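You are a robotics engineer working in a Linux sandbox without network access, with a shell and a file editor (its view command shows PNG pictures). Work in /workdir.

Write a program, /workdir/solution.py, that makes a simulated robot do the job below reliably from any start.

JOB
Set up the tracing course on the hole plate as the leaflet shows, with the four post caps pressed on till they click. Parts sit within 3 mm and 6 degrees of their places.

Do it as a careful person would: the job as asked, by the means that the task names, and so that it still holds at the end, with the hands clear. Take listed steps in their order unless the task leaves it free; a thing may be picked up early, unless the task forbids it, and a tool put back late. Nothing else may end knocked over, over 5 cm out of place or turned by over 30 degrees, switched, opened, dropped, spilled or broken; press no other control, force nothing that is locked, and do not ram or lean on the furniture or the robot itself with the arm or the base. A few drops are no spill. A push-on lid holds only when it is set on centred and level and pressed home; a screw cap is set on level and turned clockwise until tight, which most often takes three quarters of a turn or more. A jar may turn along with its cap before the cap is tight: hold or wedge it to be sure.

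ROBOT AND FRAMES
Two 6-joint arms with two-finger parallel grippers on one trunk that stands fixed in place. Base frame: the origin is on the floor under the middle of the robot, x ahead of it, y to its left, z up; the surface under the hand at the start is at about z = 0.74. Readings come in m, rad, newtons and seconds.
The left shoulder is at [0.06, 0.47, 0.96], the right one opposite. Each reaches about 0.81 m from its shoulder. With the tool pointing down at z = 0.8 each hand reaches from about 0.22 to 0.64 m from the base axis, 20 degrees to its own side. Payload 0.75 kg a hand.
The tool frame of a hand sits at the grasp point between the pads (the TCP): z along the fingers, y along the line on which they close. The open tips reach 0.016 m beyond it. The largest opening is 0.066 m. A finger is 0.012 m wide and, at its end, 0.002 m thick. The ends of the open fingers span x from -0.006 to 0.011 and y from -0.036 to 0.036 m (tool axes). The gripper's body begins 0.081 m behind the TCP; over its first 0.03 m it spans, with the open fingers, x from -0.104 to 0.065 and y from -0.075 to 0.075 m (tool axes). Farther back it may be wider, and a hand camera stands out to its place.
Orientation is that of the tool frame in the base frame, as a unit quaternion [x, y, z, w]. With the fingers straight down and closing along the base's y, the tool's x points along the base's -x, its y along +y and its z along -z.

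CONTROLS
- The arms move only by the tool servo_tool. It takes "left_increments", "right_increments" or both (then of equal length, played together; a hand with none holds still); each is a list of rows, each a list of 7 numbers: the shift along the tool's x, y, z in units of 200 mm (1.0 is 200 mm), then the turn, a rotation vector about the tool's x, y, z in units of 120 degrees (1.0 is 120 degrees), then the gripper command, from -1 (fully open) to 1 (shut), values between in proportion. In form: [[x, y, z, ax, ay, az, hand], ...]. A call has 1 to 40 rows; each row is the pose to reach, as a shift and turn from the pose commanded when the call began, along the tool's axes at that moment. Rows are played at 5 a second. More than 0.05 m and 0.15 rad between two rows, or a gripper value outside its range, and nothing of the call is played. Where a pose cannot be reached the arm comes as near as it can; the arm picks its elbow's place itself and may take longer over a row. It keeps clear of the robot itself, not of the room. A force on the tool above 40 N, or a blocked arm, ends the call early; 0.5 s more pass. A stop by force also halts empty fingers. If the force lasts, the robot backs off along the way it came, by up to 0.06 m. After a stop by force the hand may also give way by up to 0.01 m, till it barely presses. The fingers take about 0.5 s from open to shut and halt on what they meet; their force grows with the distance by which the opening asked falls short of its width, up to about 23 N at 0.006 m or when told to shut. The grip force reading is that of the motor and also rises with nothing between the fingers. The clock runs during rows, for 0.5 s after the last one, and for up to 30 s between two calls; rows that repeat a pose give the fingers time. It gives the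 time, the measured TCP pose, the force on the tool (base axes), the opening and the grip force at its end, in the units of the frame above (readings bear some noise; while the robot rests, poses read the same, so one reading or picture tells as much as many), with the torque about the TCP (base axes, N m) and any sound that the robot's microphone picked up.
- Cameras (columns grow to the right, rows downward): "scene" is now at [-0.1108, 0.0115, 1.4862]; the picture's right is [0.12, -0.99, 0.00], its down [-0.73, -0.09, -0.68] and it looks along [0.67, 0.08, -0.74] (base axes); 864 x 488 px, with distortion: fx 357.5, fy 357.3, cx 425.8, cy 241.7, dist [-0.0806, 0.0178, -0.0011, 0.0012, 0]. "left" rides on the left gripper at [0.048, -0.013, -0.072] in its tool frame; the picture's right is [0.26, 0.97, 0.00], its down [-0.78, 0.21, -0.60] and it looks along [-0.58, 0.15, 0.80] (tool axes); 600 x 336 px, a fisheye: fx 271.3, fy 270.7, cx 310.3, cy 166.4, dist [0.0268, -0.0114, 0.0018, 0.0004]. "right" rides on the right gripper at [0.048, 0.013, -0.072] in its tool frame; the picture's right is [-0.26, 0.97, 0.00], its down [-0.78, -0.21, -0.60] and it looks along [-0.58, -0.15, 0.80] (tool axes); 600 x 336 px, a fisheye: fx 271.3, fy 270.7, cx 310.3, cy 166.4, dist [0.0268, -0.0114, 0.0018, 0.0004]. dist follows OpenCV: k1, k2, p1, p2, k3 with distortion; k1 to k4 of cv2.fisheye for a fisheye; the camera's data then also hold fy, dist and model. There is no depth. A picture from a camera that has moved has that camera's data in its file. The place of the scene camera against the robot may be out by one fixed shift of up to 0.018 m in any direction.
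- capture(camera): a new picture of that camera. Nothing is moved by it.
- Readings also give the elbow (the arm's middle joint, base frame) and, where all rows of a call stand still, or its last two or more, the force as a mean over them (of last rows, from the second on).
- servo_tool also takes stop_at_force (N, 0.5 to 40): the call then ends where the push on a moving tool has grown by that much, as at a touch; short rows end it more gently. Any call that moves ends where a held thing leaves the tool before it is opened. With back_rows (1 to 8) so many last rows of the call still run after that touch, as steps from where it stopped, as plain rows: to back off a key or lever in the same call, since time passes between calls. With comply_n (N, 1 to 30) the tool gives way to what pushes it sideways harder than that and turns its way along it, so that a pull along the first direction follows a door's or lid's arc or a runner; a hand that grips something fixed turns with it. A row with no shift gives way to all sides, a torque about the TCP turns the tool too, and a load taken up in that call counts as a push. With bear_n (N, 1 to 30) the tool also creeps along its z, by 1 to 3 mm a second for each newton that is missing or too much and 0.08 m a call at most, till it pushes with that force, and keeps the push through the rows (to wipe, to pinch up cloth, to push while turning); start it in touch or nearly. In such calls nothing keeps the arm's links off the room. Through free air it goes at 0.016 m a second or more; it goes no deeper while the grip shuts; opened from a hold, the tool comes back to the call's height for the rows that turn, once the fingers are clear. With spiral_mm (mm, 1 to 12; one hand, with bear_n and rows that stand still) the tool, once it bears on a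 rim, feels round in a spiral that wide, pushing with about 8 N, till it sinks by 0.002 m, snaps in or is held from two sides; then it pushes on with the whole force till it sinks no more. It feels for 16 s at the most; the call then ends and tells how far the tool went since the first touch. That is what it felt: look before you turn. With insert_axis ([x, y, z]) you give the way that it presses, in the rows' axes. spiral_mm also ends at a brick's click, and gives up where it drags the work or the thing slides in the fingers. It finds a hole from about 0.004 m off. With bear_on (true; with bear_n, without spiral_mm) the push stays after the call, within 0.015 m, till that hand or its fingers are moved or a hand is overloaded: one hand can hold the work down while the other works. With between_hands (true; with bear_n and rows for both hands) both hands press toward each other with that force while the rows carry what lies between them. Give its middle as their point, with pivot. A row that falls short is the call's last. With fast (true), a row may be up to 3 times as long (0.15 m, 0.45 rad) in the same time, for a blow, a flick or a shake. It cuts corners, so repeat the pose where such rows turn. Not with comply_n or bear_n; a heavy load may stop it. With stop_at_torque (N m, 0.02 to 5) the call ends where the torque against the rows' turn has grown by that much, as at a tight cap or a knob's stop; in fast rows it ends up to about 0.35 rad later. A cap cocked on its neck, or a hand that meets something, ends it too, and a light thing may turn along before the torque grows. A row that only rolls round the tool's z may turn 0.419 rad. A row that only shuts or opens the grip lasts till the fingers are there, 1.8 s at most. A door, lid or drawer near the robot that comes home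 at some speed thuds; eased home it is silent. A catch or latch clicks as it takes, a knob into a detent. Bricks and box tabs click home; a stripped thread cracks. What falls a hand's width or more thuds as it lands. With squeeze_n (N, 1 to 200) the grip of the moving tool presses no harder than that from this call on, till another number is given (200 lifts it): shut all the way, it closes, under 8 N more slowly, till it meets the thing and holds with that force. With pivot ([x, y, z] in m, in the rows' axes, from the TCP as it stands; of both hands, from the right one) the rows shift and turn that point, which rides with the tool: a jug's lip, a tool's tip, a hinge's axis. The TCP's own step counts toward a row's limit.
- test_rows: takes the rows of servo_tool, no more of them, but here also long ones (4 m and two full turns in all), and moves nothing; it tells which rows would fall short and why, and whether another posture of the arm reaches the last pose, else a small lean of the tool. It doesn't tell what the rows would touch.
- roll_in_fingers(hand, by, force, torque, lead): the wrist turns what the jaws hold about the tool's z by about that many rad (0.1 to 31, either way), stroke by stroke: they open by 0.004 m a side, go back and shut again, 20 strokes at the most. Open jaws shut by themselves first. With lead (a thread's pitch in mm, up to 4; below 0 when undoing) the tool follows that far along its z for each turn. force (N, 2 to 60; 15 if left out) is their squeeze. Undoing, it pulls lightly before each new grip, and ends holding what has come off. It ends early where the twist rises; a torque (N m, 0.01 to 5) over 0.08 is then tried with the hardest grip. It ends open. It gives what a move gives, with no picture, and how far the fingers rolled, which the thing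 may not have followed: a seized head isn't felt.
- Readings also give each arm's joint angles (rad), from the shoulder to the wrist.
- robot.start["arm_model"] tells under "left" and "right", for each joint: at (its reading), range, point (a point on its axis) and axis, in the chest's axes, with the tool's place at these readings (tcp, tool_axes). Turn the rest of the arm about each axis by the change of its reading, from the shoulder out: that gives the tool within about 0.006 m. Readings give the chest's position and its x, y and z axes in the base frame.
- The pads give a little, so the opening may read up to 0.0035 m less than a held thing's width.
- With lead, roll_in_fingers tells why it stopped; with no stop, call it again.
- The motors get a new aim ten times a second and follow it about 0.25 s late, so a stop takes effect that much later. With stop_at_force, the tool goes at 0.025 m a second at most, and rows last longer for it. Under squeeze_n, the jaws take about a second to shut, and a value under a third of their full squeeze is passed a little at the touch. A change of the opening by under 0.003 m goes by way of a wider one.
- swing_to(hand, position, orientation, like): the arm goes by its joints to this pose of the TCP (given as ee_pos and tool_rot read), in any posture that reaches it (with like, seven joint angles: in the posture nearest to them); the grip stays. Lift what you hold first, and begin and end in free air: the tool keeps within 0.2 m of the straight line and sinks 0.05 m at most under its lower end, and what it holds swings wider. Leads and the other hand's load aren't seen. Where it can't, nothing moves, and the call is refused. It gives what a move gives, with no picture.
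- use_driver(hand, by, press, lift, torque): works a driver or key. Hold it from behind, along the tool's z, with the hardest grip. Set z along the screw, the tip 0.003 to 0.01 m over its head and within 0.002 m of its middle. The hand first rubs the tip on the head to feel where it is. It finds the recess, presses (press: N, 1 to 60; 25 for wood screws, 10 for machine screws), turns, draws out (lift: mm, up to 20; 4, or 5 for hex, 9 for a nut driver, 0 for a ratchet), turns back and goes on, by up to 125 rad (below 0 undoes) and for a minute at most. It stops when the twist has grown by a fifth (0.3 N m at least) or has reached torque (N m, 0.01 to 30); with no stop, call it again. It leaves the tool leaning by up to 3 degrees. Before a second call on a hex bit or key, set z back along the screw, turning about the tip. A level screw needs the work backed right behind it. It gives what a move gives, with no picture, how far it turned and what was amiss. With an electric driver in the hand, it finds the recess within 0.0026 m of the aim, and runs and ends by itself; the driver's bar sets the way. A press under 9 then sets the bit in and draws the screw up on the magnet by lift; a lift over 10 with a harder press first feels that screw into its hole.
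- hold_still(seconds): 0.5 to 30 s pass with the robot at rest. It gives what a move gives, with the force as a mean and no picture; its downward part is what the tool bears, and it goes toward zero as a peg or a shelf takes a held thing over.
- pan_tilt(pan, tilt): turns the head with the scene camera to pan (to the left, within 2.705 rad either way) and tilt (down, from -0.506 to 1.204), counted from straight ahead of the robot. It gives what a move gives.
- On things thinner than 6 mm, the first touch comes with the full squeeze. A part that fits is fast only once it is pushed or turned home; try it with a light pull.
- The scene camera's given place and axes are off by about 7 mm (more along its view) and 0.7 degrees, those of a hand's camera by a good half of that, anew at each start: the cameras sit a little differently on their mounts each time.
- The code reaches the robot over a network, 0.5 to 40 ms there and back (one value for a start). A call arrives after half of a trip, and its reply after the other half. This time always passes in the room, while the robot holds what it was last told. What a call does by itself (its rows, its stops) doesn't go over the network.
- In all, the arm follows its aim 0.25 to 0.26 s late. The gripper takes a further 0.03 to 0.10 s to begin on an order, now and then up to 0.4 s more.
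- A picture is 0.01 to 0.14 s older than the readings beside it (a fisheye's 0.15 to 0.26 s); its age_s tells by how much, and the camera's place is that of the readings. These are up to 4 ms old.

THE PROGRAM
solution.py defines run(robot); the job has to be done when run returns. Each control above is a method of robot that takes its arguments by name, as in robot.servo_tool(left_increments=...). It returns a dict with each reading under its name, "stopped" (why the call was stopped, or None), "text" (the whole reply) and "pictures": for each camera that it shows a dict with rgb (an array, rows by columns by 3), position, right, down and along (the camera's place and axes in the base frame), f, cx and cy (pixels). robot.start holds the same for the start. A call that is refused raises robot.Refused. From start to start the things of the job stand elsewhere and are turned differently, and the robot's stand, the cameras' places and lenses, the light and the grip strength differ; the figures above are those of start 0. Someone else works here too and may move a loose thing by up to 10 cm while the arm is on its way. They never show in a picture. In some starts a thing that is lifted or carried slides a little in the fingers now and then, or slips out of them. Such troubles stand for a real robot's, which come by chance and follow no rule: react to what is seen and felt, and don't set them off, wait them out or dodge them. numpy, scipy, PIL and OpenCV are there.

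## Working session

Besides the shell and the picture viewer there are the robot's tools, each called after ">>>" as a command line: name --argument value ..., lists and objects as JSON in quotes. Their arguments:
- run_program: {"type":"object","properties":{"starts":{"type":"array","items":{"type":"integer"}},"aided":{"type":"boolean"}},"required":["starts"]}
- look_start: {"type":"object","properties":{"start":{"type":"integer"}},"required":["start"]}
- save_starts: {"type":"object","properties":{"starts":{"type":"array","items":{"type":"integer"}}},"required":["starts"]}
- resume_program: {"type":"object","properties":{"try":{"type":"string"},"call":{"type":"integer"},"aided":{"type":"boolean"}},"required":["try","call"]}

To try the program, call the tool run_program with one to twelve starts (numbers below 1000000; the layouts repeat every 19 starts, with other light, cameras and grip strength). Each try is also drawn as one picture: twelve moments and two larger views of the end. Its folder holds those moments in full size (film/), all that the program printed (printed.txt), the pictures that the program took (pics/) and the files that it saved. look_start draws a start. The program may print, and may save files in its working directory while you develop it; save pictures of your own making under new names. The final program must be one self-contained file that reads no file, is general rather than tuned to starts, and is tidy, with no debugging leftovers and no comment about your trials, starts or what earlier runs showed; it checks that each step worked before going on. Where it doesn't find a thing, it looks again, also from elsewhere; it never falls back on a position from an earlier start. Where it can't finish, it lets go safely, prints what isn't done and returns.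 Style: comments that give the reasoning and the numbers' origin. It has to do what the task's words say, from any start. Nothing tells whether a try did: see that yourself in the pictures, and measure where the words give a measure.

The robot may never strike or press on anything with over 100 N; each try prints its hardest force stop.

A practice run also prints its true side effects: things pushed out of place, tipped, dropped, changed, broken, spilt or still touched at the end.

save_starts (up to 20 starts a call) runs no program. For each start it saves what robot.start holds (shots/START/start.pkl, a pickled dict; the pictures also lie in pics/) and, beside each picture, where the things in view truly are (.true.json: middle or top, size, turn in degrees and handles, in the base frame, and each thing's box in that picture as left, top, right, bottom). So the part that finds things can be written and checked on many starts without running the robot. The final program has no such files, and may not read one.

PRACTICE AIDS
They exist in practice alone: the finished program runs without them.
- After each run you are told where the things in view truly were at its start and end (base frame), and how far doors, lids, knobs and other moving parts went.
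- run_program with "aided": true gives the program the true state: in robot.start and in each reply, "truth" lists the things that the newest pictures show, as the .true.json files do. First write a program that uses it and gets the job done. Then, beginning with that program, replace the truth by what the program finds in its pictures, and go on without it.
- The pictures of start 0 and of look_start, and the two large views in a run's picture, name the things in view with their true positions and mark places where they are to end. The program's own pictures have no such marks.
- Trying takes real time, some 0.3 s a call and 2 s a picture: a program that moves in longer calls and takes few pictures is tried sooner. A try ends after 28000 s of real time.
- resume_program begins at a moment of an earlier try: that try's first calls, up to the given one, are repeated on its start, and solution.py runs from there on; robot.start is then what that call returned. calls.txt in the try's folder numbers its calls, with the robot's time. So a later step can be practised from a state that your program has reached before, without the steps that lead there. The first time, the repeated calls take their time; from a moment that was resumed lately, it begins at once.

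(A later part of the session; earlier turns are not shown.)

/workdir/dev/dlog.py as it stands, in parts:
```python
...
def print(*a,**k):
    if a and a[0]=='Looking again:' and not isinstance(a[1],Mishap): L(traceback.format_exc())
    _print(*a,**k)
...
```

>>> run_program --starts '[23,28,29,30,31,32,33,34,36,37,26,21]'

```text
start 23: the program ran to its end; ended at 1110 s after 930 calls; force stops 0; side effects: none; picture: runs/021_start23/film.png
truly, at the start (base frame, m): hole plate middle [0.464, -0.009, 0.753], turned -10.0 degrees; start cone middle [0.289, -0.144, 0.769], turned -146.0 degrees; gauge ball middle [0.509, -0.502, 0.773], turned 47.0 degrees; teach point middle [0.435, -0.484, 0.775], turned -153.0 degrees; finish cone middle [0.267, -0.368, 0.75], turned -87.0 degrees; course post middle [0.539, -0.198, 0.784], turned -90.0 degrees; course post middle [0.539, -0.248, 0.784], turned -90.0 degrees; course post middle [0.54, -0.298, 0.784], turned -90.0 degrees; course post middle [0.54, -0.348, 0.784], turned -90.0 degrees; wave contour middle [0.497, 0.231, 0.801], turned -111.0 degrees; zigzag contour middle [0.394, 0.269, 0.803], turned -111.0 degrees; arch contour middle [0.445, 0.25, 0.806], turned -111.0 degrees; spacer ring middle [0.343, 0.326, 0.766], turned -111.0 degrees; spacer ring middle [0.318, 0.26, 0.766], turned -111.0 degrees; post cap middle [0.379, -0.199, 0.771], turned -90.0 degrees; post cap middle [0.379, -0.249, 0.771], turned -90.0 degrees
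truly, at the end (base frame, m): hole plate middle [0.464, -0.009, 0.753], turned -11.0 degrees; start cone middle [0.362, -0.011, 0.777], turned -132.0 degrees; gauge ball middle [0.487, 0.007, 0.781], turned 76.0 degrees; teach point middle [0.441, -0.026, 0.783], turned -102.0 degrees; finish cone middle [0.566, -0.008, 0.777], turned -22.0 degrees; course post middle [0.534, 0.039, 0.784], turned -47.0 degrees; course post middle [0.512, -0.079, 0.784], turned -110.0 degrees; course post middle [0.416, 0.06, 0.784], turned -13.0 degrees; course post middle [0.394, -0.057, 0.784], turned -50.0 degrees; wave contour middle [0.453, -0.068, 0.823], turned -11.0 degrees; zigzag contour middle [0.475, 0.05, 0.825], turned -11.0 degrees; arch contour middle [0.405, 0.002, 0.836], turned -101.0 degrees; spacer ring middle [0.512, -0.079, 0.804], turned 154.0 degrees; spacer ring middle [0.534, 0.039, 0.804], turned -122.0 degrees; post cap middle [0.534, 0.039, 0.818], turned -30.0 degrees; post cap middle [0.512, -0.079, 0.818], turned -111.0 degrees
The course is set up.

start 28: the program ran to its end; ended at 1059 s after 898 calls; force stops 0; side effects: none; picture: runs/021_start28/film.png
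truly, at the start (base frame, m): hole plate middle [0.491, 0.02, 0.753], turned -92.0 degrees; start cone middle [0.65, 0.077, 0.769], turned -132.0 degrees; gauge ball middle [0.319, -0.074, 0.773], turned -10.0 degrees; teach point middle [0.542, -0.405, 0.775], turned 10.0 degrees; finish cone middle [0.346, -0.479, 0.769], turned -141.0 degrees; course post middle [0.565, -0.205, 0.784], turned -90.0 degrees; course post middle [0.565, -0.255, 0.784], turned -90.0 degrees; course post middle [0.565, -0.305, 0.784], turned -90.0 degrees; course post middle [0.565, -0.355, 0.784], turned -90.0 degrees; wave contour middle [0.559, 0.271, 0.801], turned -95.0 degrees; zigzag contour middle [0.45, 0.281, 0.803], turned -95.0 degrees; arch contour middle [0.504, 0.276, 0.806], turned -95.0 degrees; spacer ring middle [0.385, 0.322, 0.766], turned -95.0 degrees; spacer ring middle [0.379, 0.252, 0.766], turned -95.0 degrees; post cap middle [0.405, -0.205, 0.771], turned -90.0 degrees; post cap middle [0.405, -0.255, 0.771], turned -90.0 degrees
truly, at the end (base frame, m): hole plate middle [0.491, 0.02, 0.753], turned -92.0 degrees; start cone middle [0.475, 0.121, 0.777], turned -54.0 degrees; gauge ball middle [0.51, -0.001, 0.781], turned 10.0 degrees; teach point middle [0.472, 0.041, 0.783], turned -13.0 degrees; finish cone middle [0.508, -0.081, 0.777], turned -104.0 degrees; course post middle [0.549, -0.042, 0.784], turned -123.0 degrees; course post middle [0.553, 0.078, 0.784], turned -93.0 degrees; course post middle [0.429, -0.038, 0.784], turned -102.0 degrees; course post middle [0.433, 0.082, 0.784], turned -43.0 degrees; wave contour middle [0.431, 0.022, 0.823], turned -93.0 degrees; zigzag contour middle [0.551, 0.018, 0.825], turned 88.0 degrees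; arch contour middle [0.494, 0.08, 0.836], turned -2.0 degrees; spacer ring middle [0.429, -0.038, 0.804], turned -138.0 degrees; spacer ring middle [0.549, -0.042, 0.804], turned -108.0 degrees; post cap middle [0.549, -0.042, 0.818], turned -103.0 degrees; post cap middle [0.553, 0.078, 0.818], turned -102.0 degrees
The course is set up.

start 29: the program ran to its end; ended at 1080 s after 923 calls; force stops 0; side effects: none; picture: runs/021_start29/film.png
truly, at the start (base frame, m): hole plate middle [0.455, 0.008, 0.753], turned -173.0 degrees; start cone middle [0.63, -0.004, 0.769], turned 83.0 degrees; gauge ball middle [0.666, -0.423, 0.773], turned -54.0 degrees; teach point middle [0.67, -0.295, 0.775], turned -158.0 degrees; finish cone middle [0.649, -0.379, 0.769], turned -41.0 degrees; course post middle [0.563, -0.193, 0.784], turned -89.0 degrees; course post middle [0.564, -0.243, 0.784], turned -89.0 degrees; course post middle [0.565, -0.293, 0.784], turned -89.0 degrees; course post middle [0.566, -0.343, 0.784], turned -89.0 degrees; wave contour middle [0.598, 0.244, 0.801], turned -111.0 degrees; zigzag contour middle [0.495, 0.284, 0.803], turned -111.0 degrees; arch contour middle [0.547, 0.264, 0.806], turned -111.0 degrees; spacer ring middle [0.445, 0.341, 0.766], turned -111.0 degrees; spacer ring middle [0.419, 0.276, 0.766], turned -111.0 degrees; post cap middle [0.403, -0.197, 0.771], turned -89.0 degrees; post cap middle [0.404, -0.247, 0.771], turned -89.0 degrees
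truly, at the end (base frame, m): hole plate middle [0.455, 0.008, 0.753], turned -173.0 degrees; start cone middle [0.552, 0.04, 0.777], turned 96.0 degrees; gauge ball middle [0.438, -0.015, 0.781], turned -7.0 degrees; teach point middle [0.472, 0.03, 0.783], turned -119.0 degrees; finish cone middle [0.359, -0.024, 0.777], turned 37.0 degrees; course post middle [0.522, -0.044, 0.784], turned -111.0 degrees; course post middle [0.507, 0.075, 0.784], turned -41.0 degrees; course post middle [0.403, -0.059, 0.784], turned -23.0 degrees; course post middle [0.388, 0.06, 0.784], turned -42.0 degrees; wave contour middle [0.448, 0.068, 0.823], turned 8.0 degrees; zigzag contour middle [0.463, -0.052, 0.825], turned 7.0 degrees; arch contour middle [0.515, 0.015, 0.836], turned 97.0 degrees; spacer ring middle [0.389, 0.06, 0.804], turned -95.0 degrees; spacer ring middle [0.403, -0.059, 0.804], turned -94.0 degrees; post cap middle [0.522, -0.044, 0.818], turned -87.0 degrees; post cap middle [0.507, 0.075, 0.818], turned -43.0 degrees
Looking again: the left arm was stopped: stopped in row 4 (left hand): the held thing left the tool; the commanded pose is now the measured one
The course is set up.

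start 30: the program ran to its end; ended at 1207 s after 1031 calls; force stops 0; side effects: none; picture: runs/021_start30/film.png
truly, at the start (base frame, m): hole plate middle [0.529, 0.002, 0.753], turned 72.0 degrees; start cone middle [0.647, -0.222, 0.769], turned 167.0 degrees; gauge ball middle [0.356, -0.055, 0.773], turned -40.0 degrees; teach point middle [0.535, -0.403, 0.775], turned 83.0 degrees; finish cone middle [0.675, -0.492, 0.769], turned -71.0 degrees; course post middle [0.565, -0.205, 0.784], turned -90.0 degrees; course post middle [0.565, -0.255, 0.784], turned -90.0 degrees; course post middle [0.565, -0.305, 0.784], turned -90.0 degrees; course post middle [0.565, -0.355, 0.784], turned -90.0 degrees; wave contour middle [0.59, 0.276, 0.801], turned -92.0 degrees; zigzag contour middle [0.48, 0.28, 0.803], turned -92.0 degrees; arch contour middle [0.535, 0.278, 0.806], turned -92.0 degrees; spacer ring middle [0.413, 0.317, 0.766], turned -92.0 degrees; spacer ring middle [0.411, 0.247, 0.766], turned -92.0 degrees; post cap middle [0.405, -0.205, 0.771], turned -90.0 degrees; post cap middle [0.405, -0.255, 0.771], turned -90.0 degrees
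truly, at the end (base frame, m): hole plate middle [0.529, 0.002, 0.753], turned 72.0 degrees; start cone middle [0.518, -0.099, 0.777], turned 160.0 degrees; gauge ball middle [0.516, 0.027, 0.781], turned -27.0 degrees; teach point middle [0.542, -0.023, 0.783], turned 56.0 degrees; finish cone middle [0.541, 0.104, 0.777], turned -7.0 degrees; course post middle [0.604, 0.041, 0.784], turned -66.0 degrees; course post middle [0.454, -0.036, 0.784], turned -96.0 degrees; course post middle [0.49, 0.078, 0.784], turned -147.0 degrees; wave contour middle [0.586, -0.016, 0.823], turned -108.0 degrees; zigzag contour middle [0.471, 0.021, 0.825], turned -108.0 degrees; arch contour middle [0.511, -0.055, 0.836], turned -18.0 degrees; spacer ring middle [0.49, 0.078, 0.804], turned -168.0 degrees; spacer ring middle [0.604, 0.041, 0.804], turned 122.0 degrees; post cap middle [0.604, 0.041, 0.818], turned -53.0 degrees; post cap middle [0.568, -0.073, 0.818], turned -127.0 degrees; post cap middle [0.454, -0.036, 0.818], turned -88.0 degrees
The course is set up.

start 31: the program ran to its end; ended at 1331 s after 1127 calls; force stops 0; side effects: none; picture: runs/021_start31/film.png
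truly, at the start (base frame, m): hole plate middle [0.438, 0.007, 0.753], turned 31.0 degrees; start cone middle [0.659, -0.273, 0.769], turned -97.0 degrees; gauge ball middle [0.343, -0.207, 0.773], turned -138.0 degrees; teach point middle [0.541, -0.161, 0.775], turned -115.0 degrees; finish cone middle [0.358, -0.463, 0.769], turned 105.0 degrees; course post middle [0.565, -0.205, 0.784], turned -90.0 degrees; course post middle [0.565, -0.255, 0.784], turned -90.0 degrees; course post middle [0.565, -0.305, 0.784], turned -90.0 degrees; course post middle [0.565, -0.355, 0.784], turned -90.0 degrees; wave contour middle [0.555, 0.279, 0.801], turned -89.0 degrees; zigzag contour middle [0.445, 0.277, 0.803], turned -89.0 degrees; arch contour middle [0.5, 0.278, 0.806], turned -89.0 degrees; spacer ring middle [0.376, 0.311, 0.766], turned -89.0 degrees; spacer ring middle [0.378, 0.241, 0.766], turned -89.0 degrees; post cap middle [0.405, -0.205, 0.771], turned -90.0 degrees; post cap middle [0.405, -0.255, 0.771], turned -90.0 degrees
truly, at the end (base frame, m): hole plate middle [0.438, 0.007, 0.753], turned 31.0 degrees; start cone middle [0.362, -0.061, 0.777], turned -72.0 degrees; gauge ball middle [0.445, 0.035, 0.781], turned -108.0 degrees; teach point middle [0.431, -0.02, 0.783], turned -144.0 degrees; finish cone middle [0.514, 0.075, 0.777], turned -95.0 degrees; course post middle [0.52, -0.014, 0.784], turned -27.0 degrees; course post middle [0.459, 0.089, 0.784], turned -40.0 degrees; course post middle [0.356, 0.028, 0.784], turned -91.0 degrees; course post middle [0.417, -0.075, 0.784], turned -49.0 degrees; wave contour middle [0.469, -0.045, 0.823], turned -150.0 degrees; zigzag contour middle [0.407, 0.058, 0.825], turned 31.0 degrees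; arch contour middle [0.387, -0.024, 0.836], turned -60.0 degrees; spacer ring middle [0.38, 0.317, 0.766], turned -90.0 degrees; spacer ring middle [0.4, 0.233, 0.771], turned 148.0 degrees; post cap middle [0.405, -0.205, 0.771], turned -90.0 degrees; post cap middle [0.405, -0.255, 0.771], turned -90.0 degrees
Looking again: the ring does not go in
Looking again: the ring was not there for the fingers to take
Looking again: the ring is not between the fingers
Looking again: the ring is not between the fingers
Looking again: the ring is not where it was
Looking again: the ring is not between the fingers
Looking again: the ring is not between the fingers
Not done: ring at E1, ring at E4, cap at B1, cap at E1, cap at B4, cap at E4

start 32: the program ran to its end; ended at 1071 s after 937 calls; force stops 0; side effects: none; picture: runs/021_start32/film.png
truly, at the start (base frame, m): hole plate middle [0.448, -0.079, 0.753], turned -87.0 degrees; start cone middle [0.297, -0.106, 0.769], turned -105.0 degrees; gauge ball middle [0.31, 0.042, 0.773], turned 103.0 degrees; teach point middle [0.594, -0.33, 0.775], turned 88.0 degrees; finish cone middle [0.578, -0.042, 0.769], turned -19.0 degrees; course post middle [0.515, -0.255, 0.784], turned -90.0 degrees; course post middle [0.515, -0.305, 0.784], turned -90.0 degrees; course post middle [0.515, -0.355, 0.784], turned -90.0 degrees; course post middle [0.515, -0.405, 0.784], turned -90.0 degrees; wave contour middle [0.473, 0.231, 0.801], turned -88.0 degrees; zigzag contour middle [0.363, 0.226, 0.803], turned -88.0 degrees; arch contour middle [0.418, 0.229, 0.806], turned -88.0 degrees; spacer ring middle [0.294, 0.259, 0.766], turned -88.0 degrees; spacer ring middle [0.297, 0.189, 0.766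], turned -88.0 degrees; post cap middle [0.355, -0.255, 0.771], turned -90.0 degrees; post cap middle [0.355, -0.305, 0.771], turned -90.0 degrees
truly, at the end (base frame, m): hole plate middle [0.448, -0.079, 0.753], turned -87.0 degrees; start cone middle [0.422, 0.02, 0.777], turned -91.0 degrees; gauge ball middle [0.469, -0.097, 0.781], turned 77.0 degrees; teach point middle [0.427, -0.06, 0.783], turned 61.0 degrees; finish cone middle [0.474, -0.177, 0.777], turned -34.0 degrees; course post middle [0.504, -0.016, 0.784], turned -117.0 degrees; course post middle [0.512, -0.135, 0.784], turned -106.0 degrees; course post middle [0.385, -0.022, 0.784], turned -14.0 degrees; course post middle [0.391, -0.142, 0.784], turned -54.0 degrees; wave contour middle [0.388, -0.083, 0.823], turned -86.0 degrees; zigzag contour middle [0.508, -0.076, 0.825], turned 94.0 degrees; arch contour middle [0.445, -0.019, 0.836], turned 3.0 degrees; spacer ring middle [0.391, -0.142, 0.804], turned 55.0 degrees; spacer ring middle [0.512, -0.135, 0.804], turned -54.0 degrees; post cap middle [0.354, -0.255, 0.771], turned -90.0 degrees; post cap middle [0.354, -0.305, 0.771], turned -90.0 degrees
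Looking again: the ring is not home
Looking again: no ring is to be seen
Looking again: no ring is to be seen
Looking again: no ring is to be seen
Looking again: the ring is not where it was
Looking again: no ring is to be seen
Looking again: no ring is to be seen
Not done: ring at E1, cap at B1, cap at E1, cap at B4, cap at E4

start 33: the program ran to its end; ended at 1202 s after 1103 calls; force stops 0; side effects: none; picture: runs/021_start33/film.png
truly, at the start (base frame, m): hole plate middle [0.442, -0.054, 0.753], turned 72.0 degrees; start cone middle [0.625, -0.149, 0.769], turned -78.0 degrees; gauge ball middle [0.632, -0.072, 0.773], turned -87.0 degrees; teach point middle [0.654, -0.211, 0.775], turned -139.0 degrees; finish cone middle [0.339, -0.326, 0.769], turned 109.0 degrees; course post middle [0.575, -0.261, 0.784], turned -91.0 degrees; course post middle [0.574, -0.311, 0.784], turned -91.0 degrees; course post middle [0.574, -0.361, 0.784], turned -91.0 degrees; course post middle [0.573, -0.411, 0.784], turned -91.0 degrees; wave contour middle [0.588, 0.217, 0.801], turned -89.0 degrees; zigzag contour middle [0.478, 0.215, 0.803], turned -89.0 degrees; arch contour middle [0.533, 0.216, 0.806], turned -89.0 degrees; spacer ring middle [0.409, 0.249, 0.766], turned -89.0 degrees; spacer ring middle [0.41, 0.179, 0.766], turned -89.0 degrees; post cap middle [0.415, -0.259, 0.771], turned -91.0 degrees; post cap middle [0.414, -0.309, 0.771], turned -91.0 degrees
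truly, at the end (base frame, m): hole plate middle [0.442, -0.054, 0.753], turned 72.0 degrees; start cone middle [0.43, -0.155, 0.777], turned -64.0 degrees; gauge ball middle [0.429, -0.028, 0.781], turned -64.0 degrees; teach point middle [0.455, -0.079, 0.783], turned -97.0 degrees; finish cone middle [0.454, 0.048, 0.777], turned 102.0 degrees; course post middle [0.518, -0.015, 0.784], turned -29.0 degrees; course post middle [0.404, 0.022, 0.784], turned -72.0 degrees; course post middle [0.481, -0.129, 0.784], turned -106.0 degrees; course post middle [0.367, -0.092, 0.784], turned -51.0 degrees; wave contour middle [0.499, -0.072, 0.823], turned -108.0 degrees; zigzag contour middle [0.385, -0.035, 0.825], turned -108.0 degrees; arch contour middle [0.424, -0.11, 0.836], turned -18.0 degrees; spacer ring middle [0.403, 0.022, 0.804], turned -159.0 degrees; spacer ring middle [0.518, -0.015, 0.804], turned -134.0 degrees; post cap middle [0.518, -0.015, 0.818], turned -69.0 degrees; post cap middle [0.404, 0.022, 0.818], turned -54.0 degrees
Looking again: the cap is not home
Looking again: the cap is not home
The course is set up.

start 34: the program ran to its end; ended at 1178 s after 996 calls; force stops 0; side effects: none; picture: runs/021_start34/film.png
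truly, at the start (base frame, m): hole plate middle [0.491, 0.0, 0.753], turned 1.0 degrees; start cone middle [0.651, -0.038, 0.769], turned -132.0 degrees; gauge ball middle [0.322, -0.171, 0.773], turned -42.0 degrees; teach point middle [0.437, -0.121, 0.775], turned 20.0 degrees; finish cone middle [0.543, -0.419, 0.769], turned 85.0 degrees; course post middle [0.558, -0.197, 0.784], turned -90.0 degrees; course post middle [0.558, -0.247, 0.784], turned -90.0 degrees; course post middle [0.558, -0.297, 0.784], turned -90.0 degrees; course post middle [0.557, -0.347, 0.784], turned -90.0 degrees; wave contour middle [0.619, 0.242, 0.801], turned -92.0 degrees; zigzag contour middle [0.509, 0.246, 0.803], turned -92.0 degrees; arch contour middle [0.564, 0.244, 0.806], turned -92.0 degrees; spacer ring middle [0.443, 0.283, 0.766], turned -92.0 degrees; spacer ring middle [0.451, 0.222, 0.766], turned 112.0 degrees; post cap middle [0.398, -0.196, 0.771], turned -90.0 degrees; post cap middle [0.398, -0.246, 0.771], turned -90.0 degrees
truly, at the end (base frame, m): hole plate middle [0.491, 0.0, 0.753], turned 1.0 degrees; start cone middle [0.391, -0.022, 0.777], turned 161.0 degrees; gauge ball middle [0.51, 0.021, 0.781], turned -21.0 degrees; teach point middle [0.471, -0.021, 0.783], turned 33.0 degrees; finish cone middle [0.59, 0.022, 0.777], turned 16.0 degrees; course post middle [0.552, -0.059, 0.784], turned -122.0 degrees; course post middle [0.55, 0.061, 0.784], turned -77.0 degrees; course post middle [0.432, -0.061, 0.784], turned -98.0 degrees; course post middle [0.43, 0.059, 0.784], turned -50.0 degrees; wave contour middle [0.493, -0.018, 0.769], turned -180.0 degrees; zigzag contour middle [0.49, 0.059, 0.825], turned 1.0 degrees; arch contour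 middle [0.564, 0.244, 0.806], turned -92.0 degrees; spacer ring middle [0.443, 0.283, 0.766], turned -92.0 degrees; spacer ring middle [0.451, 0.222, 0.766], turned 112.0 degrees; post cap middle [0.398, -0.196, 0.771], turned -90.0 degrees; post cap middle [0.398, -0.246, 0.771], turned -90.0 degrees
Looking again: the zigzag contour is not home
Looking again: the right arm was stopped: stopped in row 6 (right hand): the held thing left the tool; the commanded pose is now the measured one
Looking again: the wave contour is not home
Looking again: no wave contour is to be seen
Looking again: no wave contour is to be seen
Looking again: no wave contour is to be seen
Looking again: no wave contour is to be seen
Looking again: no wave contour is to be seen
Not done: wave contour at B1-E1, arch contour at B1-B4, ring at E1, ring at E4, cap at B1, cap at E1, cap at B4, cap at E4

start 36: the program ran to its end; ended at 1089 s after 943 calls; force stops 0; side effects: none; picture: runs/021_start36/film.png
truly, at the start (base frame, m): hole plate middle [0.49, -0.056, 0.753], turned -97.0 degrees; start cone middle [0.295, -0.019, 0.769], turned 82.0 degrees; gauge ball middle [0.535, -0.471, 0.773], turned -32.0 degrees; teach point middle [0.291, -0.311, 0.775], turned -44.0 degrees; finish cone middle [0.624, -0.355, 0.769], turned -109.0 degrees; course post middle [0.522, -0.251, 0.784], turned -90.0 degrees; course post middle [0.521, -0.301, 0.784], turned -90.0 degrees; course post middle [0.521, -0.351, 0.784], turned -90.0 degrees; course post middle [0.52, -0.401, 0.784], turned -90.0 degrees; wave contour middle [0.555, 0.208, 0.801], turned -92.0 degrees; zigzag contour middle [0.445, 0.212, 0.803], turned -92.0 degrees; arch contour middle [0.5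, 0.21, 0.806], turned -92.0 degrees; spacer ring middle [0.379, 0.249, 0.766], turned -92.0 degrees; spacer ring middle [0.376, 0.179, 0.766], turned -92.0 degrees; post cap middle [0.362, -0.25, 0.771], turned -90.0 degrees; post cap middle [0.361, -0.3, 0.771], turned -90.0 degrees
truly, at the end (base frame, m): hole plate middle [0.49, -0.056, 0.753], turned -97.0 degrees; start cone middle [0.483, 0.046, 0.777], turned 94.0 degrees; gauge ball middle [0.507, -0.078, 0.781], turned 11.0 degrees; teach point middle [0.473, -0.034, 0.783], turned -89.0 degrees; finish cone middle [0.497, -0.158, 0.777], turned -86.0 degrees; course post middle [0.557, -0.004, 0.784], turned -40.0 degrees; course post middle [0.438, 0.011, 0.784], turned -93.0 degrees; course post middle [0.542, -0.123, 0.784], turned -101.0 degrees; course post middle [0.401, -0.142, 0.771], turned -27.0 degrees; wave contour middle [0.556, 0.209, 0.801], turned -92.0 degrees; zigzag contour middle [0.55, -0.063, 0.825], turned -97.0 degrees; arch contour middle [0.5, 0.21, 0.806], turned -92.0 degrees; spacer ring middle [0.379, 0.249, 0.766], turned -92.0 degrees; spacer ring middle [0.376, 0.179, 0.766], turned -92.0 degrees; post cap middle [0.362, -0.25, 0.771], turned -90.0 degrees; post cap middle [0.361, -0.3, 0.771], turned -90.0 degrees
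Looking again: the wave contour does not sit in the fingers as it should
Looking again: no post is to be seen
Looking again: the post is not where it was
Looking again: the post is not where it was
Looking again: no post is to be seen
Looking again: no post is to be seen
Looking again: the post is not where it was
Not done: post at E1, wave contour at B1-E1, arch contour at B1-B4, ring at E1, ring at E4, cap at B1, cap at E1, cap at B4, cap at E4

start 37: the program ran to its end; ended at 727 s after 573 calls; force stops 0; side effects: tc ball on the floor; picture: runs/021_start37/film.png
truly, at the start (base frame, m): hole plate middle [0.499, -0.045, 0.753], turned 145.0 degrees; start cone middle [0.317, -0.173, 0.75], turned -153.0 degrees; gauge ball middle [0.317, -0.09, 0.773], turned -4.0 degrees; teach point middle [0.629, -0.232, 0.775], turned 123.0 degrees; finish cone middle [0.629, -0.319, 0.769], turned -138.0 degrees; course post middle [0.565, -0.255, 0.784], turned -90.0 degrees; course post middle [0.565, -0.305, 0.784], turned -90.0 degrees; course post middle [0.565, -0.355, 0.784], turned -90.0 degrees; course post middle [0.565, -0.405, 0.784], turned -90.0 degrees; wave contour middle [0.575, 0.22, 0.801], turned -90.0 degrees; zigzag contour middle [0.465, 0.22, 0.803], turned -90.0 degrees; arch contour middle [0.52, 0.22, 0.806], turned -90.0 degrees; spacer ring middle [0.397, 0.255, 0.766], turned -90.0 degrees; spacer ring middle [0.386, 0.194, 0.766], turned 138.0 degrees; post cap middle [0.347, -0.204, 0.749], turned -177.0 degrees; post cap middle [0.405, -0.305, 0.771], turned -90.0 degrees
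truly, at the end (base frame, m): hole plate middle [0.499, -0.045, 0.753], turned 145.0 degrees; start cone middle [0.593, -0.085, 0.777], turned -108.0 degrees; teach point middle [0.629, -0.232, 0.775], turned 123.0 degrees; finish cone middle [0.405, -0.005, 0.777], turned -82.0 degrees; course post middle [0.565, -0.255, 0.784], turned -90.0 degrees; course post middle [0.565, -0.305, 0.784], turned -90.0 degrees; course post middle [0.565, -0.355, 0.784], turned -90.0 degrees; course post middle [0.565, -0.405, 0.784], turned -90.0 degrees; wave contour middle [0.575, 0.22, 0.801], turned -90.0 degrees; zigzag contour middle [0.465, 0.22, 0.803], turned -90.0 degrees; arch contour middle [0.52, 0.22, 0.806], turned -90.0 degrees; spacer ring middle [0.397, 0.255, 0.766], turned -90.0 degrees; spacer ring middle [0.386, 0.194, 0.766], turned 138.0 degrees; post cap middle [0.347, -0.204, 0.749], turned -177.0 degrees; post cap middle [0.405, -0.305, 0.771], turned -90.0 degrees; post cap middle [0.405, -0.355, 0.771], turned -90.0 degrees
Looking again: the start cone is not between the fingers
Looking again: the gauge ball is not where it was
Looking again: no gauge ball is to be seen
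Looking again: no gauge ball is to be seen
Looking again: no gauge ball is to be seen
Looking again: no gauge ball is to be seen
Looking again: no gauge ball is to be seen
Looking again: no gauge ball is to be seen
Not done: gauge ball at D3, teach point at C2, post at B1, post at E1, post at B4, post at E4, zigzag contour at B4-E4, wave contour at B1-E1, arch contour at B1-B4, ring at E1, ring at E4, cap at B1, cap at E1, cap at B4, cap at E4

start 26: the program ran to its end; ended at 1097 s after 857 calls; force stops 0; side effects: none; picture: runs/021_start26/film.png
truly, at the start (base frame, m): hole plate middle [0.572, -0.053, 0.753], turned 105.0 degrees; start cone middle [0.594, -0.519, 0.769], turned -166.0 degrees; gauge ball middle [0.479, -0.555, 0.773], turned 42.0 degrees; teach point middle [0.376, -0.201, 0.775], turned -53.0 degrees; finish cone middle [0.622, -0.509, 0.75], turned 2.0 degrees; course post middle [0.615, -0.255, 0.784], turned -90.0 degrees; course post middle [0.615, -0.305, 0.784], turned -90.0 degrees; course post middle [0.615, -0.355, 0.784], turned -90.0 degrees; course post middle [0.615, -0.405, 0.784], turned -90.0 degrees; wave contour middle [0.625, 0.22, 0.801], turned -90.0 degrees; zigzag contour middle [0.515, 0.22, 0.803], turned -90.0 degrees; arch contour middle [0.57, 0.22, 0.806], turned -90.0 degrees; spacer ring middle [0.447, 0.255, 0.766], turned -90.0 degrees; spacer ring middle [0.447, 0.185, 0.766], turned -90.0 degrees; post cap middle [0.455, -0.255, 0.771], turned -90.0 degrees; post cap middle [0.455, -0.305, 0.771], turned -90.0 degrees
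truly, at the end (base frame, m): hole plate middle [0.572, -0.053, 0.753], turned 105.0 degrees; start cone middle [0.617, -0.144, 0.777], turned -132.0 degrees; gauge ball middle [0.548, -0.038, 0.781], turned 117.0 degrees; teach point middle [0.597, -0.067, 0.783], turned 58.0 degrees; finish cone middle [0.527, 0.039, 0.777], turned 64.0 degrees; course post middle [0.615, 0.021, 0.784], turned -104.0 degrees; course post middle [0.645, -0.095, 0.784], turned -45.0 degrees; course post middle [0.499, -0.01, 0.784], turned -26.0 degrees; course post middle [0.529, -0.126, 0.784], turned -64.0 degrees; wave contour middle [0.625, 0.22, 0.801], turned -90.0 degrees; zigzag contour middle [0.514, -0.067, 0.825], turned -75.0 degrees; arch contour middle [0.57, 0.22, 0.806], turned -90.0 degrees; spacer ring middle [0.447, 0.255, 0.766], turned -90.0 degrees; spacer ring middle [0.447, 0.185, 0.766], turned -90.0 degrees; post cap middle [0.454, -0.255, 0.771], turned -90.0 degrees; post cap middle [0.454, -0.305, 0.771], turned -90.0 degrees
Looking again: there is no way to bring the wave contour at B1-E1
Looking again: there is no way to bring the wave contour at B1-E1
Looking again: no wave contour is to be seen
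Looking again: there is no way to bring the wave contour at B1-E1
Looking again: there is no way to bring the wave contour at B1-E1
Looking again: there is no way to bring the wave contour at B1-E1
Looking again: there is no way to bring the wave contour at B1-E1
Not done: wave contour at B1-E1, arch contour at B1-B4, ring at E1, ring at E4, cap at B1, cap at E1, cap at B4, cap at E4

start 21: the program ran to its end; ended at 1013 s after 813 calls; force stops 0; side effects: none; picture: runs/021_start21/film.png
truly, at the start (base frame, m): hole plate middle [0.481, 0.005, 0.753], turned -98.0 degrees; start cone middle [0.63, -0.185, 0.769], turned -139.0 degrees; gauge ball middle [0.641, -0.12, 0.773], turned 104.0 degrees; teach point middle [0.417, -0.404, 0.775], turned -93.0 degrees; finish cone middle [0.331, -0.178, 0.769], turned -169.0 degrees; course post middle [0.565, -0.205, 0.784], turned -90.0 degrees; course post middle [0.565, -0.255, 0.784], turned -90.0 degrees; course post middle [0.565, -0.305, 0.784], turned -90.0 degrees; course post middle [0.565, -0.355, 0.784], turned -90.0 degrees; wave contour middle [0.53, 0.269, 0.801], turned -88.0 degrees; zigzag contour middle [0.421, 0.266, 0.803], turned -88.0 degrees; arch contour middle [0.475, 0.268, 0.806], turned -88.0 degrees; spacer ring middle [0.352, 0.299, 0.766], turned -88.0 degrees; spacer ring middle [0.354, 0.229, 0.766], turned -88.0 degrees; post cap middle [0.405, -0.205, 0.771], turned -90.0 degrees; post cap middle [0.405, -0.255, 0.771], turned -90.0 degrees
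truly, at the end (base frame, m): hole plate middle [0.481, 0.005, 0.753], turned -98.0 degrees; start cone middle [0.474, 0.106, 0.777], turned -164.0 degrees; gauge ball middle [0.498, -0.018, 0.781], turned 127.0 degrees; teach point middle [0.463, 0.027, 0.783], turned -9.0 degrees; finish cone middle [0.487, -0.097, 0.777], turned -175.0 degrees; course post middle [0.548, 0.056, 0.784], turned -89.0 degrees; course post middle [0.514, -0.101, 0.771], turned -21.0 degrees; course post middle [0.413, -0.047, 0.784], turned -16.0 degrees; course post middle [0.429, 0.072, 0.784], turned -47.0 degrees; wave contour middle [0.53, 0.269, 0.801], turned -88.0 degrees; zigzag contour middle [0.422, 0.266, 0.803], turned -90.0 degrees; arch contour middle [0.475, 0.268, 0.806], turned -88.0 degrees; spacer ring middle [0.352, 0.299, 0.766], turned -88.0 degrees; spacer ring middle [0.354, 0.229, 0.766], turned -88.0 degrees; post cap middle [0.405, -0.205, 0.771], turned -90.0 degrees; post cap middle [0.405, -0.255, 0.771], turned -90.0 degrees
Looking again: the zigzag contour does not sit in the fingers as it should
Looking again: no post is to be seen
Looking again: no post is to be seen
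Looking again: the post is not where it was
Looking again: the post is not where it was
Looking again: no post is to be seen
Looking again: the post is not where it was
Not done: post at E4, zigzag contour at B4-E4, wave contour at B1-E1, arch contour at B1-B4, ring at E1, ring at E4, cap at B1, cap at E1, cap at B4, cap at E4
```

```bash
cd /workdir/runs; show(){ grep -vE "^    #[0-9]+ plate \(|^    review" $1/log.txt | cut -c1-${3:-240} | sed -n "$2"; }; show 021_start21 '/t=.* zigzag/,/^survey/p' | head -40; echo; show 021_start36 '/t=.*wave/,/^survey/p' | head -40
```

```text
t=391 zigzag contour at B4-E4 left tilt 50 pad [-10.    0.    1.5] cost 2.8 from [422 271 769] to [544   2 792] q [ 45  54  72 -32  94 148] [ 31  68  39  53  61 -88] open [36. 36.]
    #77 spot [-0.4  2.3 -0.7] [-0.1  1.  -0.3] 0.64
    #78 spot [-0.7  0.3  0.8] [-0.   0.   0.2] 0.54
    #79 inhand [-2.4 -0.   0.9] [-0.1 -0.2  0.3] 0.74 gap 21.3
    #80 inhand [-0.1  0.   0. ] [0. 0. 0.] 0.75 gap 21.3
    #80 seat [-0.7 -0.1  0. ] holes 5 nb [ 0.3 -0.5 -0.1]
      thread aim [ 0.  0. 22.] got [ 0.3 -0.5 20. ] sink 28.0 rot [-0.  -0.3 -0.1] F [-2  1  5] 0.1,-0.2,6.1|1 0.9,-1.0,3.8|2 -0.5,-0.2,-2.0|1
    #81 inhand [-0.7  0.9 -0.6] [0.4 8.7 1.2] 0.75 gap 21.3
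    #82 inhand [ 0.  -0.1 -0.1] [-0.   0.2 -0.1] 0.77 gap 21.3
    #82 seat [-0.6 -0.3  0.2] holes 3 nb [-0.1 -1.  -0.6]
      thread aim [-0.9  1.2 22. ] got [-0.8  0.8 20.8] sink 28.0 rot [ 0.5 -0.2  0. ] F [-12   6   5] 0.1,-0.4,5.3|1 -0.4,-0.0,-1.2|-0
    #83 inhand [ 1.9  1.1 -0.1] [0.3 8.7 0.4] 0.51 gap 21.3
!! MISHAP the zigzag contour does not sit in the fingers as it should
      put_back aim [-254.8 -153.   -25.4] got [-254.  -152.7  -12.6] sink 28.0 rot [   1.     1.2 -170.9] F [-11  10  15] 0.1,-0.6,12.9|2 0.2,-0.8,12.8|7
survey #100 plate [484.8   9.8 762. ] -97.0 front 0.285 back 0.619 boards [([441.4, 272.7], 2), ([492.8, -275.2], 1)]

t=523 wave contour at B1-E1 left tilt 25 pad [-10.    0.    1.5] cost 1.2 from [565 209 770] to [440 -49 792] q [ 18  50  68  29  57 -89] [ 47  59  45  22  61 -59] open [36. 36.]
    #85 spot [-0.5 -0.4  0.5] [ 0.1  0.5 -0. ] 0.77
    #86 spot [ 0.4  0.7 -0. ] [-0.4 -0.5  0.1] 0.64
    #87 inhand [0.8 0.7 0.1] [ 0.6  0.1 -0.1] 0.65 gap 21.2
    #88 inhand [ 0.2  0.1 -0.2] [ 0.1 -0.1 -0. ] 0.64 gap 21.2
    #88 seat [-0.2  0.1  0.4] holes 5 nb [ 0.2 -0.   0.5]
      thread aim [ 0.  0. 22.] got [-0.5 -0.2 20.6] sink 28.0 rot [-0.8  0.7 -0.2] F [-10  11   3] -0.2,0.8,4.1|0 0.8,-0.0,1.9|1 -0.1,0.5,-1.4|-1
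    #89 inhand [-0.5  0.  -1.1] [-0.3  7.2  0.4] 0.58 gap 21.2
    #90 inhand [-0.1 -0.1  0.3] [-0.  -0.2  0. ] 0.61 gap 21.2
    #90 seat [-0.2  0.4  0.2] holes 5 nb [ 0.2 -0.1  0.4]
      thread aim [-1.3  0.3 22. ] got [-0.5  1.  27.4] sink 28.0 rot [-0.2  0.2 -0.5] F [-4  4  8] -0.5,0.1,5.7|0 1.0,-0.9,5.5|3 0.6,-0.7,5.4|6
    #91 inhand [ 0.   0.1 -0.2] [ 0.  -0.1 -0. ] 0.59 gap 21.2
    #92 inhand [-0.1 -0.1  0.2] [-0.  -0.2 -0. ] 0.62 gap 21.2
    #92 seat [-0.2  0.2  0.5] holes 4 nb [0.1 0.1 0.6]
      thread aim [-2.1 -0.3 22. ] got [-2.4 -1.  21.8] sink 28.0 rot [-1.4  0.5  0.1] F [-4  6  3] 0.6,0.4,5.5|-0 0.9,-1.2,5.0|2 -0.6,0.4,-0.2|2
    #93 inhand [0.5 0.  1. ] [ 0.  -4.9  0. ] 0.66 gap 21.2
    #94 inhand [-0.   0.   0.1] [ 0.1 -1.  -0.1] 0.65 gap 21.2
    #94 seat [-0.1  0.3  0.3] holes 5 nb [ 0.2 -0.   0.5]
      thread aim [-1.8 -0.6 22. ] got [-1.7 -0.9 21. ] sink 28.0 rot [-0.5  0.2  0.6] F [-3  3  2] -0.3,0.2,5.6|-0 1.8,-1.5,4.8|2 -0.4,-0.0,-1.0|2
    #95 inhand [ 0.5 -0.   1.1] [-0.1 -5.2  0.1] 0.66 gap 21.2
    #96 inhand [ 0.2  0.  -0.2] [ 0.  -0.4  0. ] 0.66 gap 21.2
    #96 seat [-0.  -0.2  0.3] holes 4 nb [0.1 0.  0.6]
      thread aim [-1.2 -1.8 22. ] got [-1.2 -1.9 20.9] sink 28.0 rot [-0.4  0.6  0.1] F [-10  12   3] 0.8,-0.6,4.6|0 -0.1,-0.1,-1.1|-1
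    #97 inhand [-0.9 -0.  -0.5] [0.1 6.2 0.1] 0.63 gap 21.2
    #98 inhand [-1.  -0.  -4.1] [ 0.9 13.1  0.7] 0.55 gap 21.3
    #98 seat [-0.2  0.3  0.2] holes 5 nb [0.3 0.  0.4]
      thread aim [-1.8 -1.5 22. ] got [-2.3 -1.4 20. ] sink 28.0 rot [-0.   0.  -0.4] F [ 1 -2  2] 2.4,-1.6,8.6|2 0.2,-0.3,3.0|2 0.8,-0.3,1.7|3 0.2,0.5,-2.0|4
    #99 inhand [-0.   0.1  3.6] [ 0.2 -3.4 -0. ] 0.61 gap 21.3
    #100 inhand [ 0.1 -0.  -0.1] [-0.   0.  -0.2] 0.64 gap 21.2
    #100 seat [0.2 0.3 0.5] holes 4 nb [-0.   0.2  0.6]
      thread aim [-1.5 -1.5 22. ] got [-1.8 -1.8 18.5] sink 28.0 rot [-0.3 -0.1 -0.3] F [-3  4  3] 0.7,-0.5,5.4|1 1.7,-2.1,4.9|3 -0.3,0.3,-3.5|1
    #101 inhand [-1.  -0.3 -2. ] [-1.1 13.4 -1.1] 0.70 gap 21.2
!! MISHAP the wave contour does not sit in the fingers as it should
      put_back aim [-271.4   89.7  -24.6] got [-271.3   90.3  -20.6] sink 28.0 rot [ 0.7 -1.2  5.6] F [-8  2 12] -0.9,0.1,11.9|-1 -0.4,0.8,6.1|-0 0.4,-0.1,3.9|2 0.6,-0.1,4.0|5
survey #118 plate [499.9 -56.6 762. ] -97.5 front 0.250 back 0.605 boards [([450.0, -326.5], -1), ([475.6, 211.8], -2)]
```

```bash
cd /workdir/runs; cat > ../dev/st.py <<'E'
import sys,glob,re,collections
C=collections.defaultdict(list)
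for f in sorted(sum([glob.glob(f'/workdir/runs/{a}_*/log.txt') for a in sys.argv[1:]],[])):
    cur=None
    for l in open(f):
        m=re.match(r't=\d+ (stage )?(\w+).*?(left|right) tilt (-?\d+) pad \[(.*?)\]',l)
        if m:
            k=m[2]; pad=[float(x) for x in m[5].split()]
            if k in('zigzag','wave','arch'): k='wire' if pad[2]>20 else 'bar'
            elif k in('start','finish','gauge','teach'): k='pin'
            cur=[0,'?']; C[k].append(cur)
        elif cur is not None:
            if 'thread aim' in l: cur[0]+=1
            if 'press aim' in l: cur[1]=''
            if 'MISHAP' in l: cur[1]='!'; cur=None
for k,v in C.items(): print(k,sorted(collections.Counter(f'{a}{b}' for a,b in v if a).items()))
E
python3 ../dev/st.py 020; echo; python3 ../dev/st.py 021;  show(){ grep -vE "^    #[0-9]+ plate \(|^    review" $1/log.txt | cut -c1-${3:-240} | sed -n "$2"; }; show 021_start34 '/t=.* zigzag/,/no wave/p' | head -70
```

```text
pin [('1', 22), ('10!', 1), ('2', 9), ('3', 1)]
post [('1', 22), ('2', 7), ('3', 1)]
bar [('1', 7), ('2', 3), ('3', 1)]
ring [('1', 12), ('1!', 1), ('2', 1)]
cap [('1', 28)]
wire [('1', 8), ('2', 1), ('3', 1)]

pin [('1', 42), ('2', 4), ('4', 1)]
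post [('1', 42), ('2', 7)]
bar [('1', 12), ('1!', 1), ('2', 1), ('2!', 1), ('3', 2), ('7!', 1)]
ring [('1', 11), ('1!', 1), ('10!', 1)]
cap [('1', 19), ('1!', 1)]
wire [('1', 3), ('2', 1), ('2!', 1), ('3', 1), ('3!', 1), ('4', 1), ('5', 1)]
t=475 zigzag contour at B4-E4 left tilt 10 pad [0.  0.  1.5] cost 0.8 from [511 247 769] to [493  62 792] q [ 23  41  83  12  52 -76] [46 56 49 -8 68 50] open [31. 36.]
    #78 spot [-0.5 -0.6 -1.3] [-0.7  0.2  0. ] 0.82
    #79 spot [0.7 0.6 1.2] [ 0.  -0.2  0.2] 0.66
    #80 inhand [0.  0.2 0.3] [-0.   0.1 -0.1] 0.63 gap 21.2
    #81 inhand [-0.  -0.   0.2] [-0.   0.2  0. ] 0.62 gap 21.2
    #81 seat [ 0.  -0.2 -0.1] holes 2 nb [ 0.3 -0.2 -0.2]
      thread aim [ 0.  0. 22.] got [ 0.4  0.3 21.6] sink 28.0 rot [ 0.7  0.7 -0.1] F [-4  6  1] 0.0,-0.2,3.3|0 0.4,0.3,-0.4|-0
    #82 inhand [-0.3 -0.   0.4] [ 0.1 -0.1  0.1] 0.58 gap 21.1
      press aim [ 0.1  0.3 -2.5] got [ 0.4 -0.1 -0.1] sink 28.0 rot [1.2 0.7 0. ] F [-3  1  9] -0.1,0.0,17.7|-1 0.8,-0.9,14.3|3 -1.6,1.2,4.9|-1 0.5,-1.0,2.5|0 0.3,-0.3,2.5|2 0.4,-0.4,2.4|3 0.3,-0.4,2.4|7
    #83 seat [ 0.1 -0.1 -0.2] holes 4 nb [ 0.3 -0.2 -0.1]
    #83 check [ 0.6  0.1 -2.5] [ 0.7 -0.1 -0. ] 0.72
!! MISHAP the zigzag contour is not home
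    #88 plate None
survey #100 plate [494.    1.4 762. ] 1.4 front 0.295 back 0.659 boards [([482.5, -270.6], 0), ([530.9, 246.6], -2)]
    arch c [566, 246, 770]; wave c [621, 244, 770]; zigzag [492, 61, 793]; cap [404, -346, 761]; cap [402, -246, 762]; cap [403, -296, 762]; cap [402, -196, 762]; ring [444, 284, 762]; ring [453, 223, 762]
t=634 zigzag contour at B4-E4 left tilt 25 pad [-10.    0.    1.5] cost 0.6 from [492  61 793] to [492  61 792] q [ 51  48  69 -26  50  67] [ 51  48  68 -26  51  66] open [36. 36.]
    #100 spot [ 0.4  0.3 -2.3] [ 1.2 -0.5 -0.3] 0.66
    #101 spot [-1.5  0.1  0.7] [ 0.2  0.1 -0.2] 0.55
      press aim [-1.1  0.2 -2.5] got [-0.5 -0.7 -1.1] sink 28.0 rot [ 1.2 -1.1 -0.1] F [ 0 -1 11] 0.2,-0.7,1.7|0 0.7,-1.1,1.8|1 0.9,-1.0,1.6|2 0.7,-1.2,1.4|1 0.7,-1.2,1.4|2 0.8,-1.1,1.4|2 0.7,-0.9,1.4|6
    #102 seat [ 0.2 -0.1 -0.2] holes 5 nb [ 0.4 -0.1 -0.2]
    #102 check [ 0.3 -0.6  0.2] [ 0.6  0.3 -0. ] 0.71
t=688 stage wave contour left tilt 25 pad [ 0.  0. 32.] cost 1.5 from [621 244 770] to [ 330 -120  740] q [ 14  59  45  26  72 -85] [ 62  60  49  15  50 -36] open [19. 19.]
    #103 spot [-0.1 -1.9 -0.5] [-0.1  0.7 -0.3] 0.71
    #104 spot [0.1 1.5 0.5] [ 0.1 -0.4  0.5] 0.66
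    #105 inhand [0.1 0.2 1.1] [ 0.7 -2.4  0.5] 0.79 gap 4.0
      press aim [ 0.   0.  -2.5] got [ 1.1  0.8 -0.2] sink 0.0 rot [ 0.2 -0.2  0.1] F [-7 13  8] 0.9,-0.9,2.5|-0 1.0,-1.3,2.5|1 1.0,-1.8,2.2|2 0.8,-1.1,2.3|5
    #106 spot [ 0.3 -1.8 -0.4] [ 0.5 -0.1  0.6] 0.63
t=665 wave contour at B1-E1 right tilt 10 pad [ 0.  0. 32.] cost 1.0 from [ 330 -122  741] to [495 -58 792] q [ 49  30 105  11  38 -50] [46 55 45 -7 73 46] open [19. 19.]
    #107 spot [-0.   1.  -0.5] [ 0.1  0.2 -0.3] 0.60
    #108 spot [-0.4 -1.1 -0.3] [-0.3 -0.4 -0.1] 0.59
    #109 spot [ 0.2  0.6 -0.3] [ 0.3 -0.   0.2] 0.58
      >> 755.1 ['stopped in row 6 (right hand): the held thing left the tool; the commanded pose is now the measured one']
!! MISHAP the right arm was stopped: stopped in row 6 (right hand): the held thing left the tool; the commanded pose is now the measured one
    #117 plate None
survey #126 plate [493.8   1.7 762. ] 1.5 front 0.293 back 0.659 boards [([482.1, -270.7], 0), ([531.2, 246.6], -2)]
    arch c [566, 246, 770]; wave c [331, -116, 739]; cap [404, -346, 761]; cap [403, -246, 762]; cap [402, -296, 761]; cap [402, -196, 762]; ring [444, 284, 762]; ring [453, 223, 762]
t=812 wave contour at B1-E1 right tilt 25 pad [ 0.  0. 32.] cost 1.4 from [ 331 -116  739] to [495 -58 792] q [ 44  27 117  55  22 -92] [ 49  47  64 -23  54  59] open [19. 19.]
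    #126 spot [-0.6  1.1  0.3] [-1.   0.7 -1.4] 0.44
    #127 spot [ 0.2  3.9 -0.6] [-1.5  0.6  0. ] 0.51
    #128 spot [0.  0.3 0.1] [-0.1  0.2 -0.1] 0.52
    #129 inhand [ 3.  -0.6 -0.5] [ 0.7 -1.1 -0.5] 0.75 gap 4.0
    #130 inhand [ 0.3 -0.1 -0.5] [-0.   0.   0.1] 0.73 gap 4.0
    #130 seat [ 0.4  0.2 -0.1] holes 5 nb [ 1.3  0.5 -1.2]
      thread aim [ 0.  0. 22.] got [ 0.7 -0.  26.3] sink 28.0 rot [-0.6  0.2 -0.1] F [-7 -7  7] 0.1,0.3,6.7|2 -0.5,-0.2,4.1|4 0.7,0.0,4.3|6
    #131 inhand [ 0.6  0.1 -0.5] [-0.7 -0.1 -0. ] 0.67 gap 4.0
    #132 inhand [0.5 0.1 0.9] [ 0.7 -2.1  0.2] 0.75 gap 4.0
    #132 seat [0.2 0.3 0.1] holes 5 nb [ 1.6  0.6 -1.4]
      settle rot [ 0.2 -1.6 -0.1] -0.3,0.4,2.2|1 -1.2,-1.5,-1.1|-2 -0.5,-0.6,-0.7|-1
      thread aim [-0.6  0.  22. ] got [ 1.3  1.  26.6] sink 28.0 rot [ 0.2 -2.   0.2] F [1 2 8] 0.6,0.3,5.3|1 1.8,1.2,4.6|2 1.9,1.1,4.6|4
    #133 inhand [-0.5 -0.5 -1.6] [-0.1  2.3 -0.2] 0.74 gap 4.0
    #134 inhand [ 0.2  0.  -0.4] [ 0.3  0.1 -0.2] 0.75 gap 4.0
    #134 seat [0.3 0.2 0.4] holes 5 nb [ 1.2  0.7 -1.5]
      thread aim [-0.3  0.  22. ] got [ 0.2  0.6 24. ] sink 28.0 rot [-0.5  0.5  0.4] F [-8 -7  6] -0.2,0.3,4.6|1 0.2,0.8,2.2|2 0.5,0.6,2.0|5
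    #135 inhand [ 0.1  0.  -0.5] [0.1 0.3 0.1] 0.75 gap 4.0
      press aim [ 0.2  0.6 -2.5] got [ 3.1  1.9 23.6] sink 28.0 rot [-0.4  0.3  0.7] F [-3 -4 11] 2.8,1.4,26.1|7
    #136 seat [-0.2 -0.1  0.2] holes 7 nb [ 0.8  0.1 -1.1]
    #136 check [-0.   0.1 26.4] [ 0.4 -0.   0. ] 0.32
!! MISHAP the wave contour is not home
survey #153 plate [494.    1.4 762. ] 1.4 front 0.295 back 0.659 boards [([482.2, -270.8], 0), ([530.9, 246.5], -2)]
    arch c [566, 246, 770]; cap [403, -347, 761]; cap [403, -247, 762]; cap [402, -297, 761]; cap [402, -196, 762]; ring [443, 284, 762]; ring [453, 223, 761]
!! MISHAP no wave contour is to be seen
```

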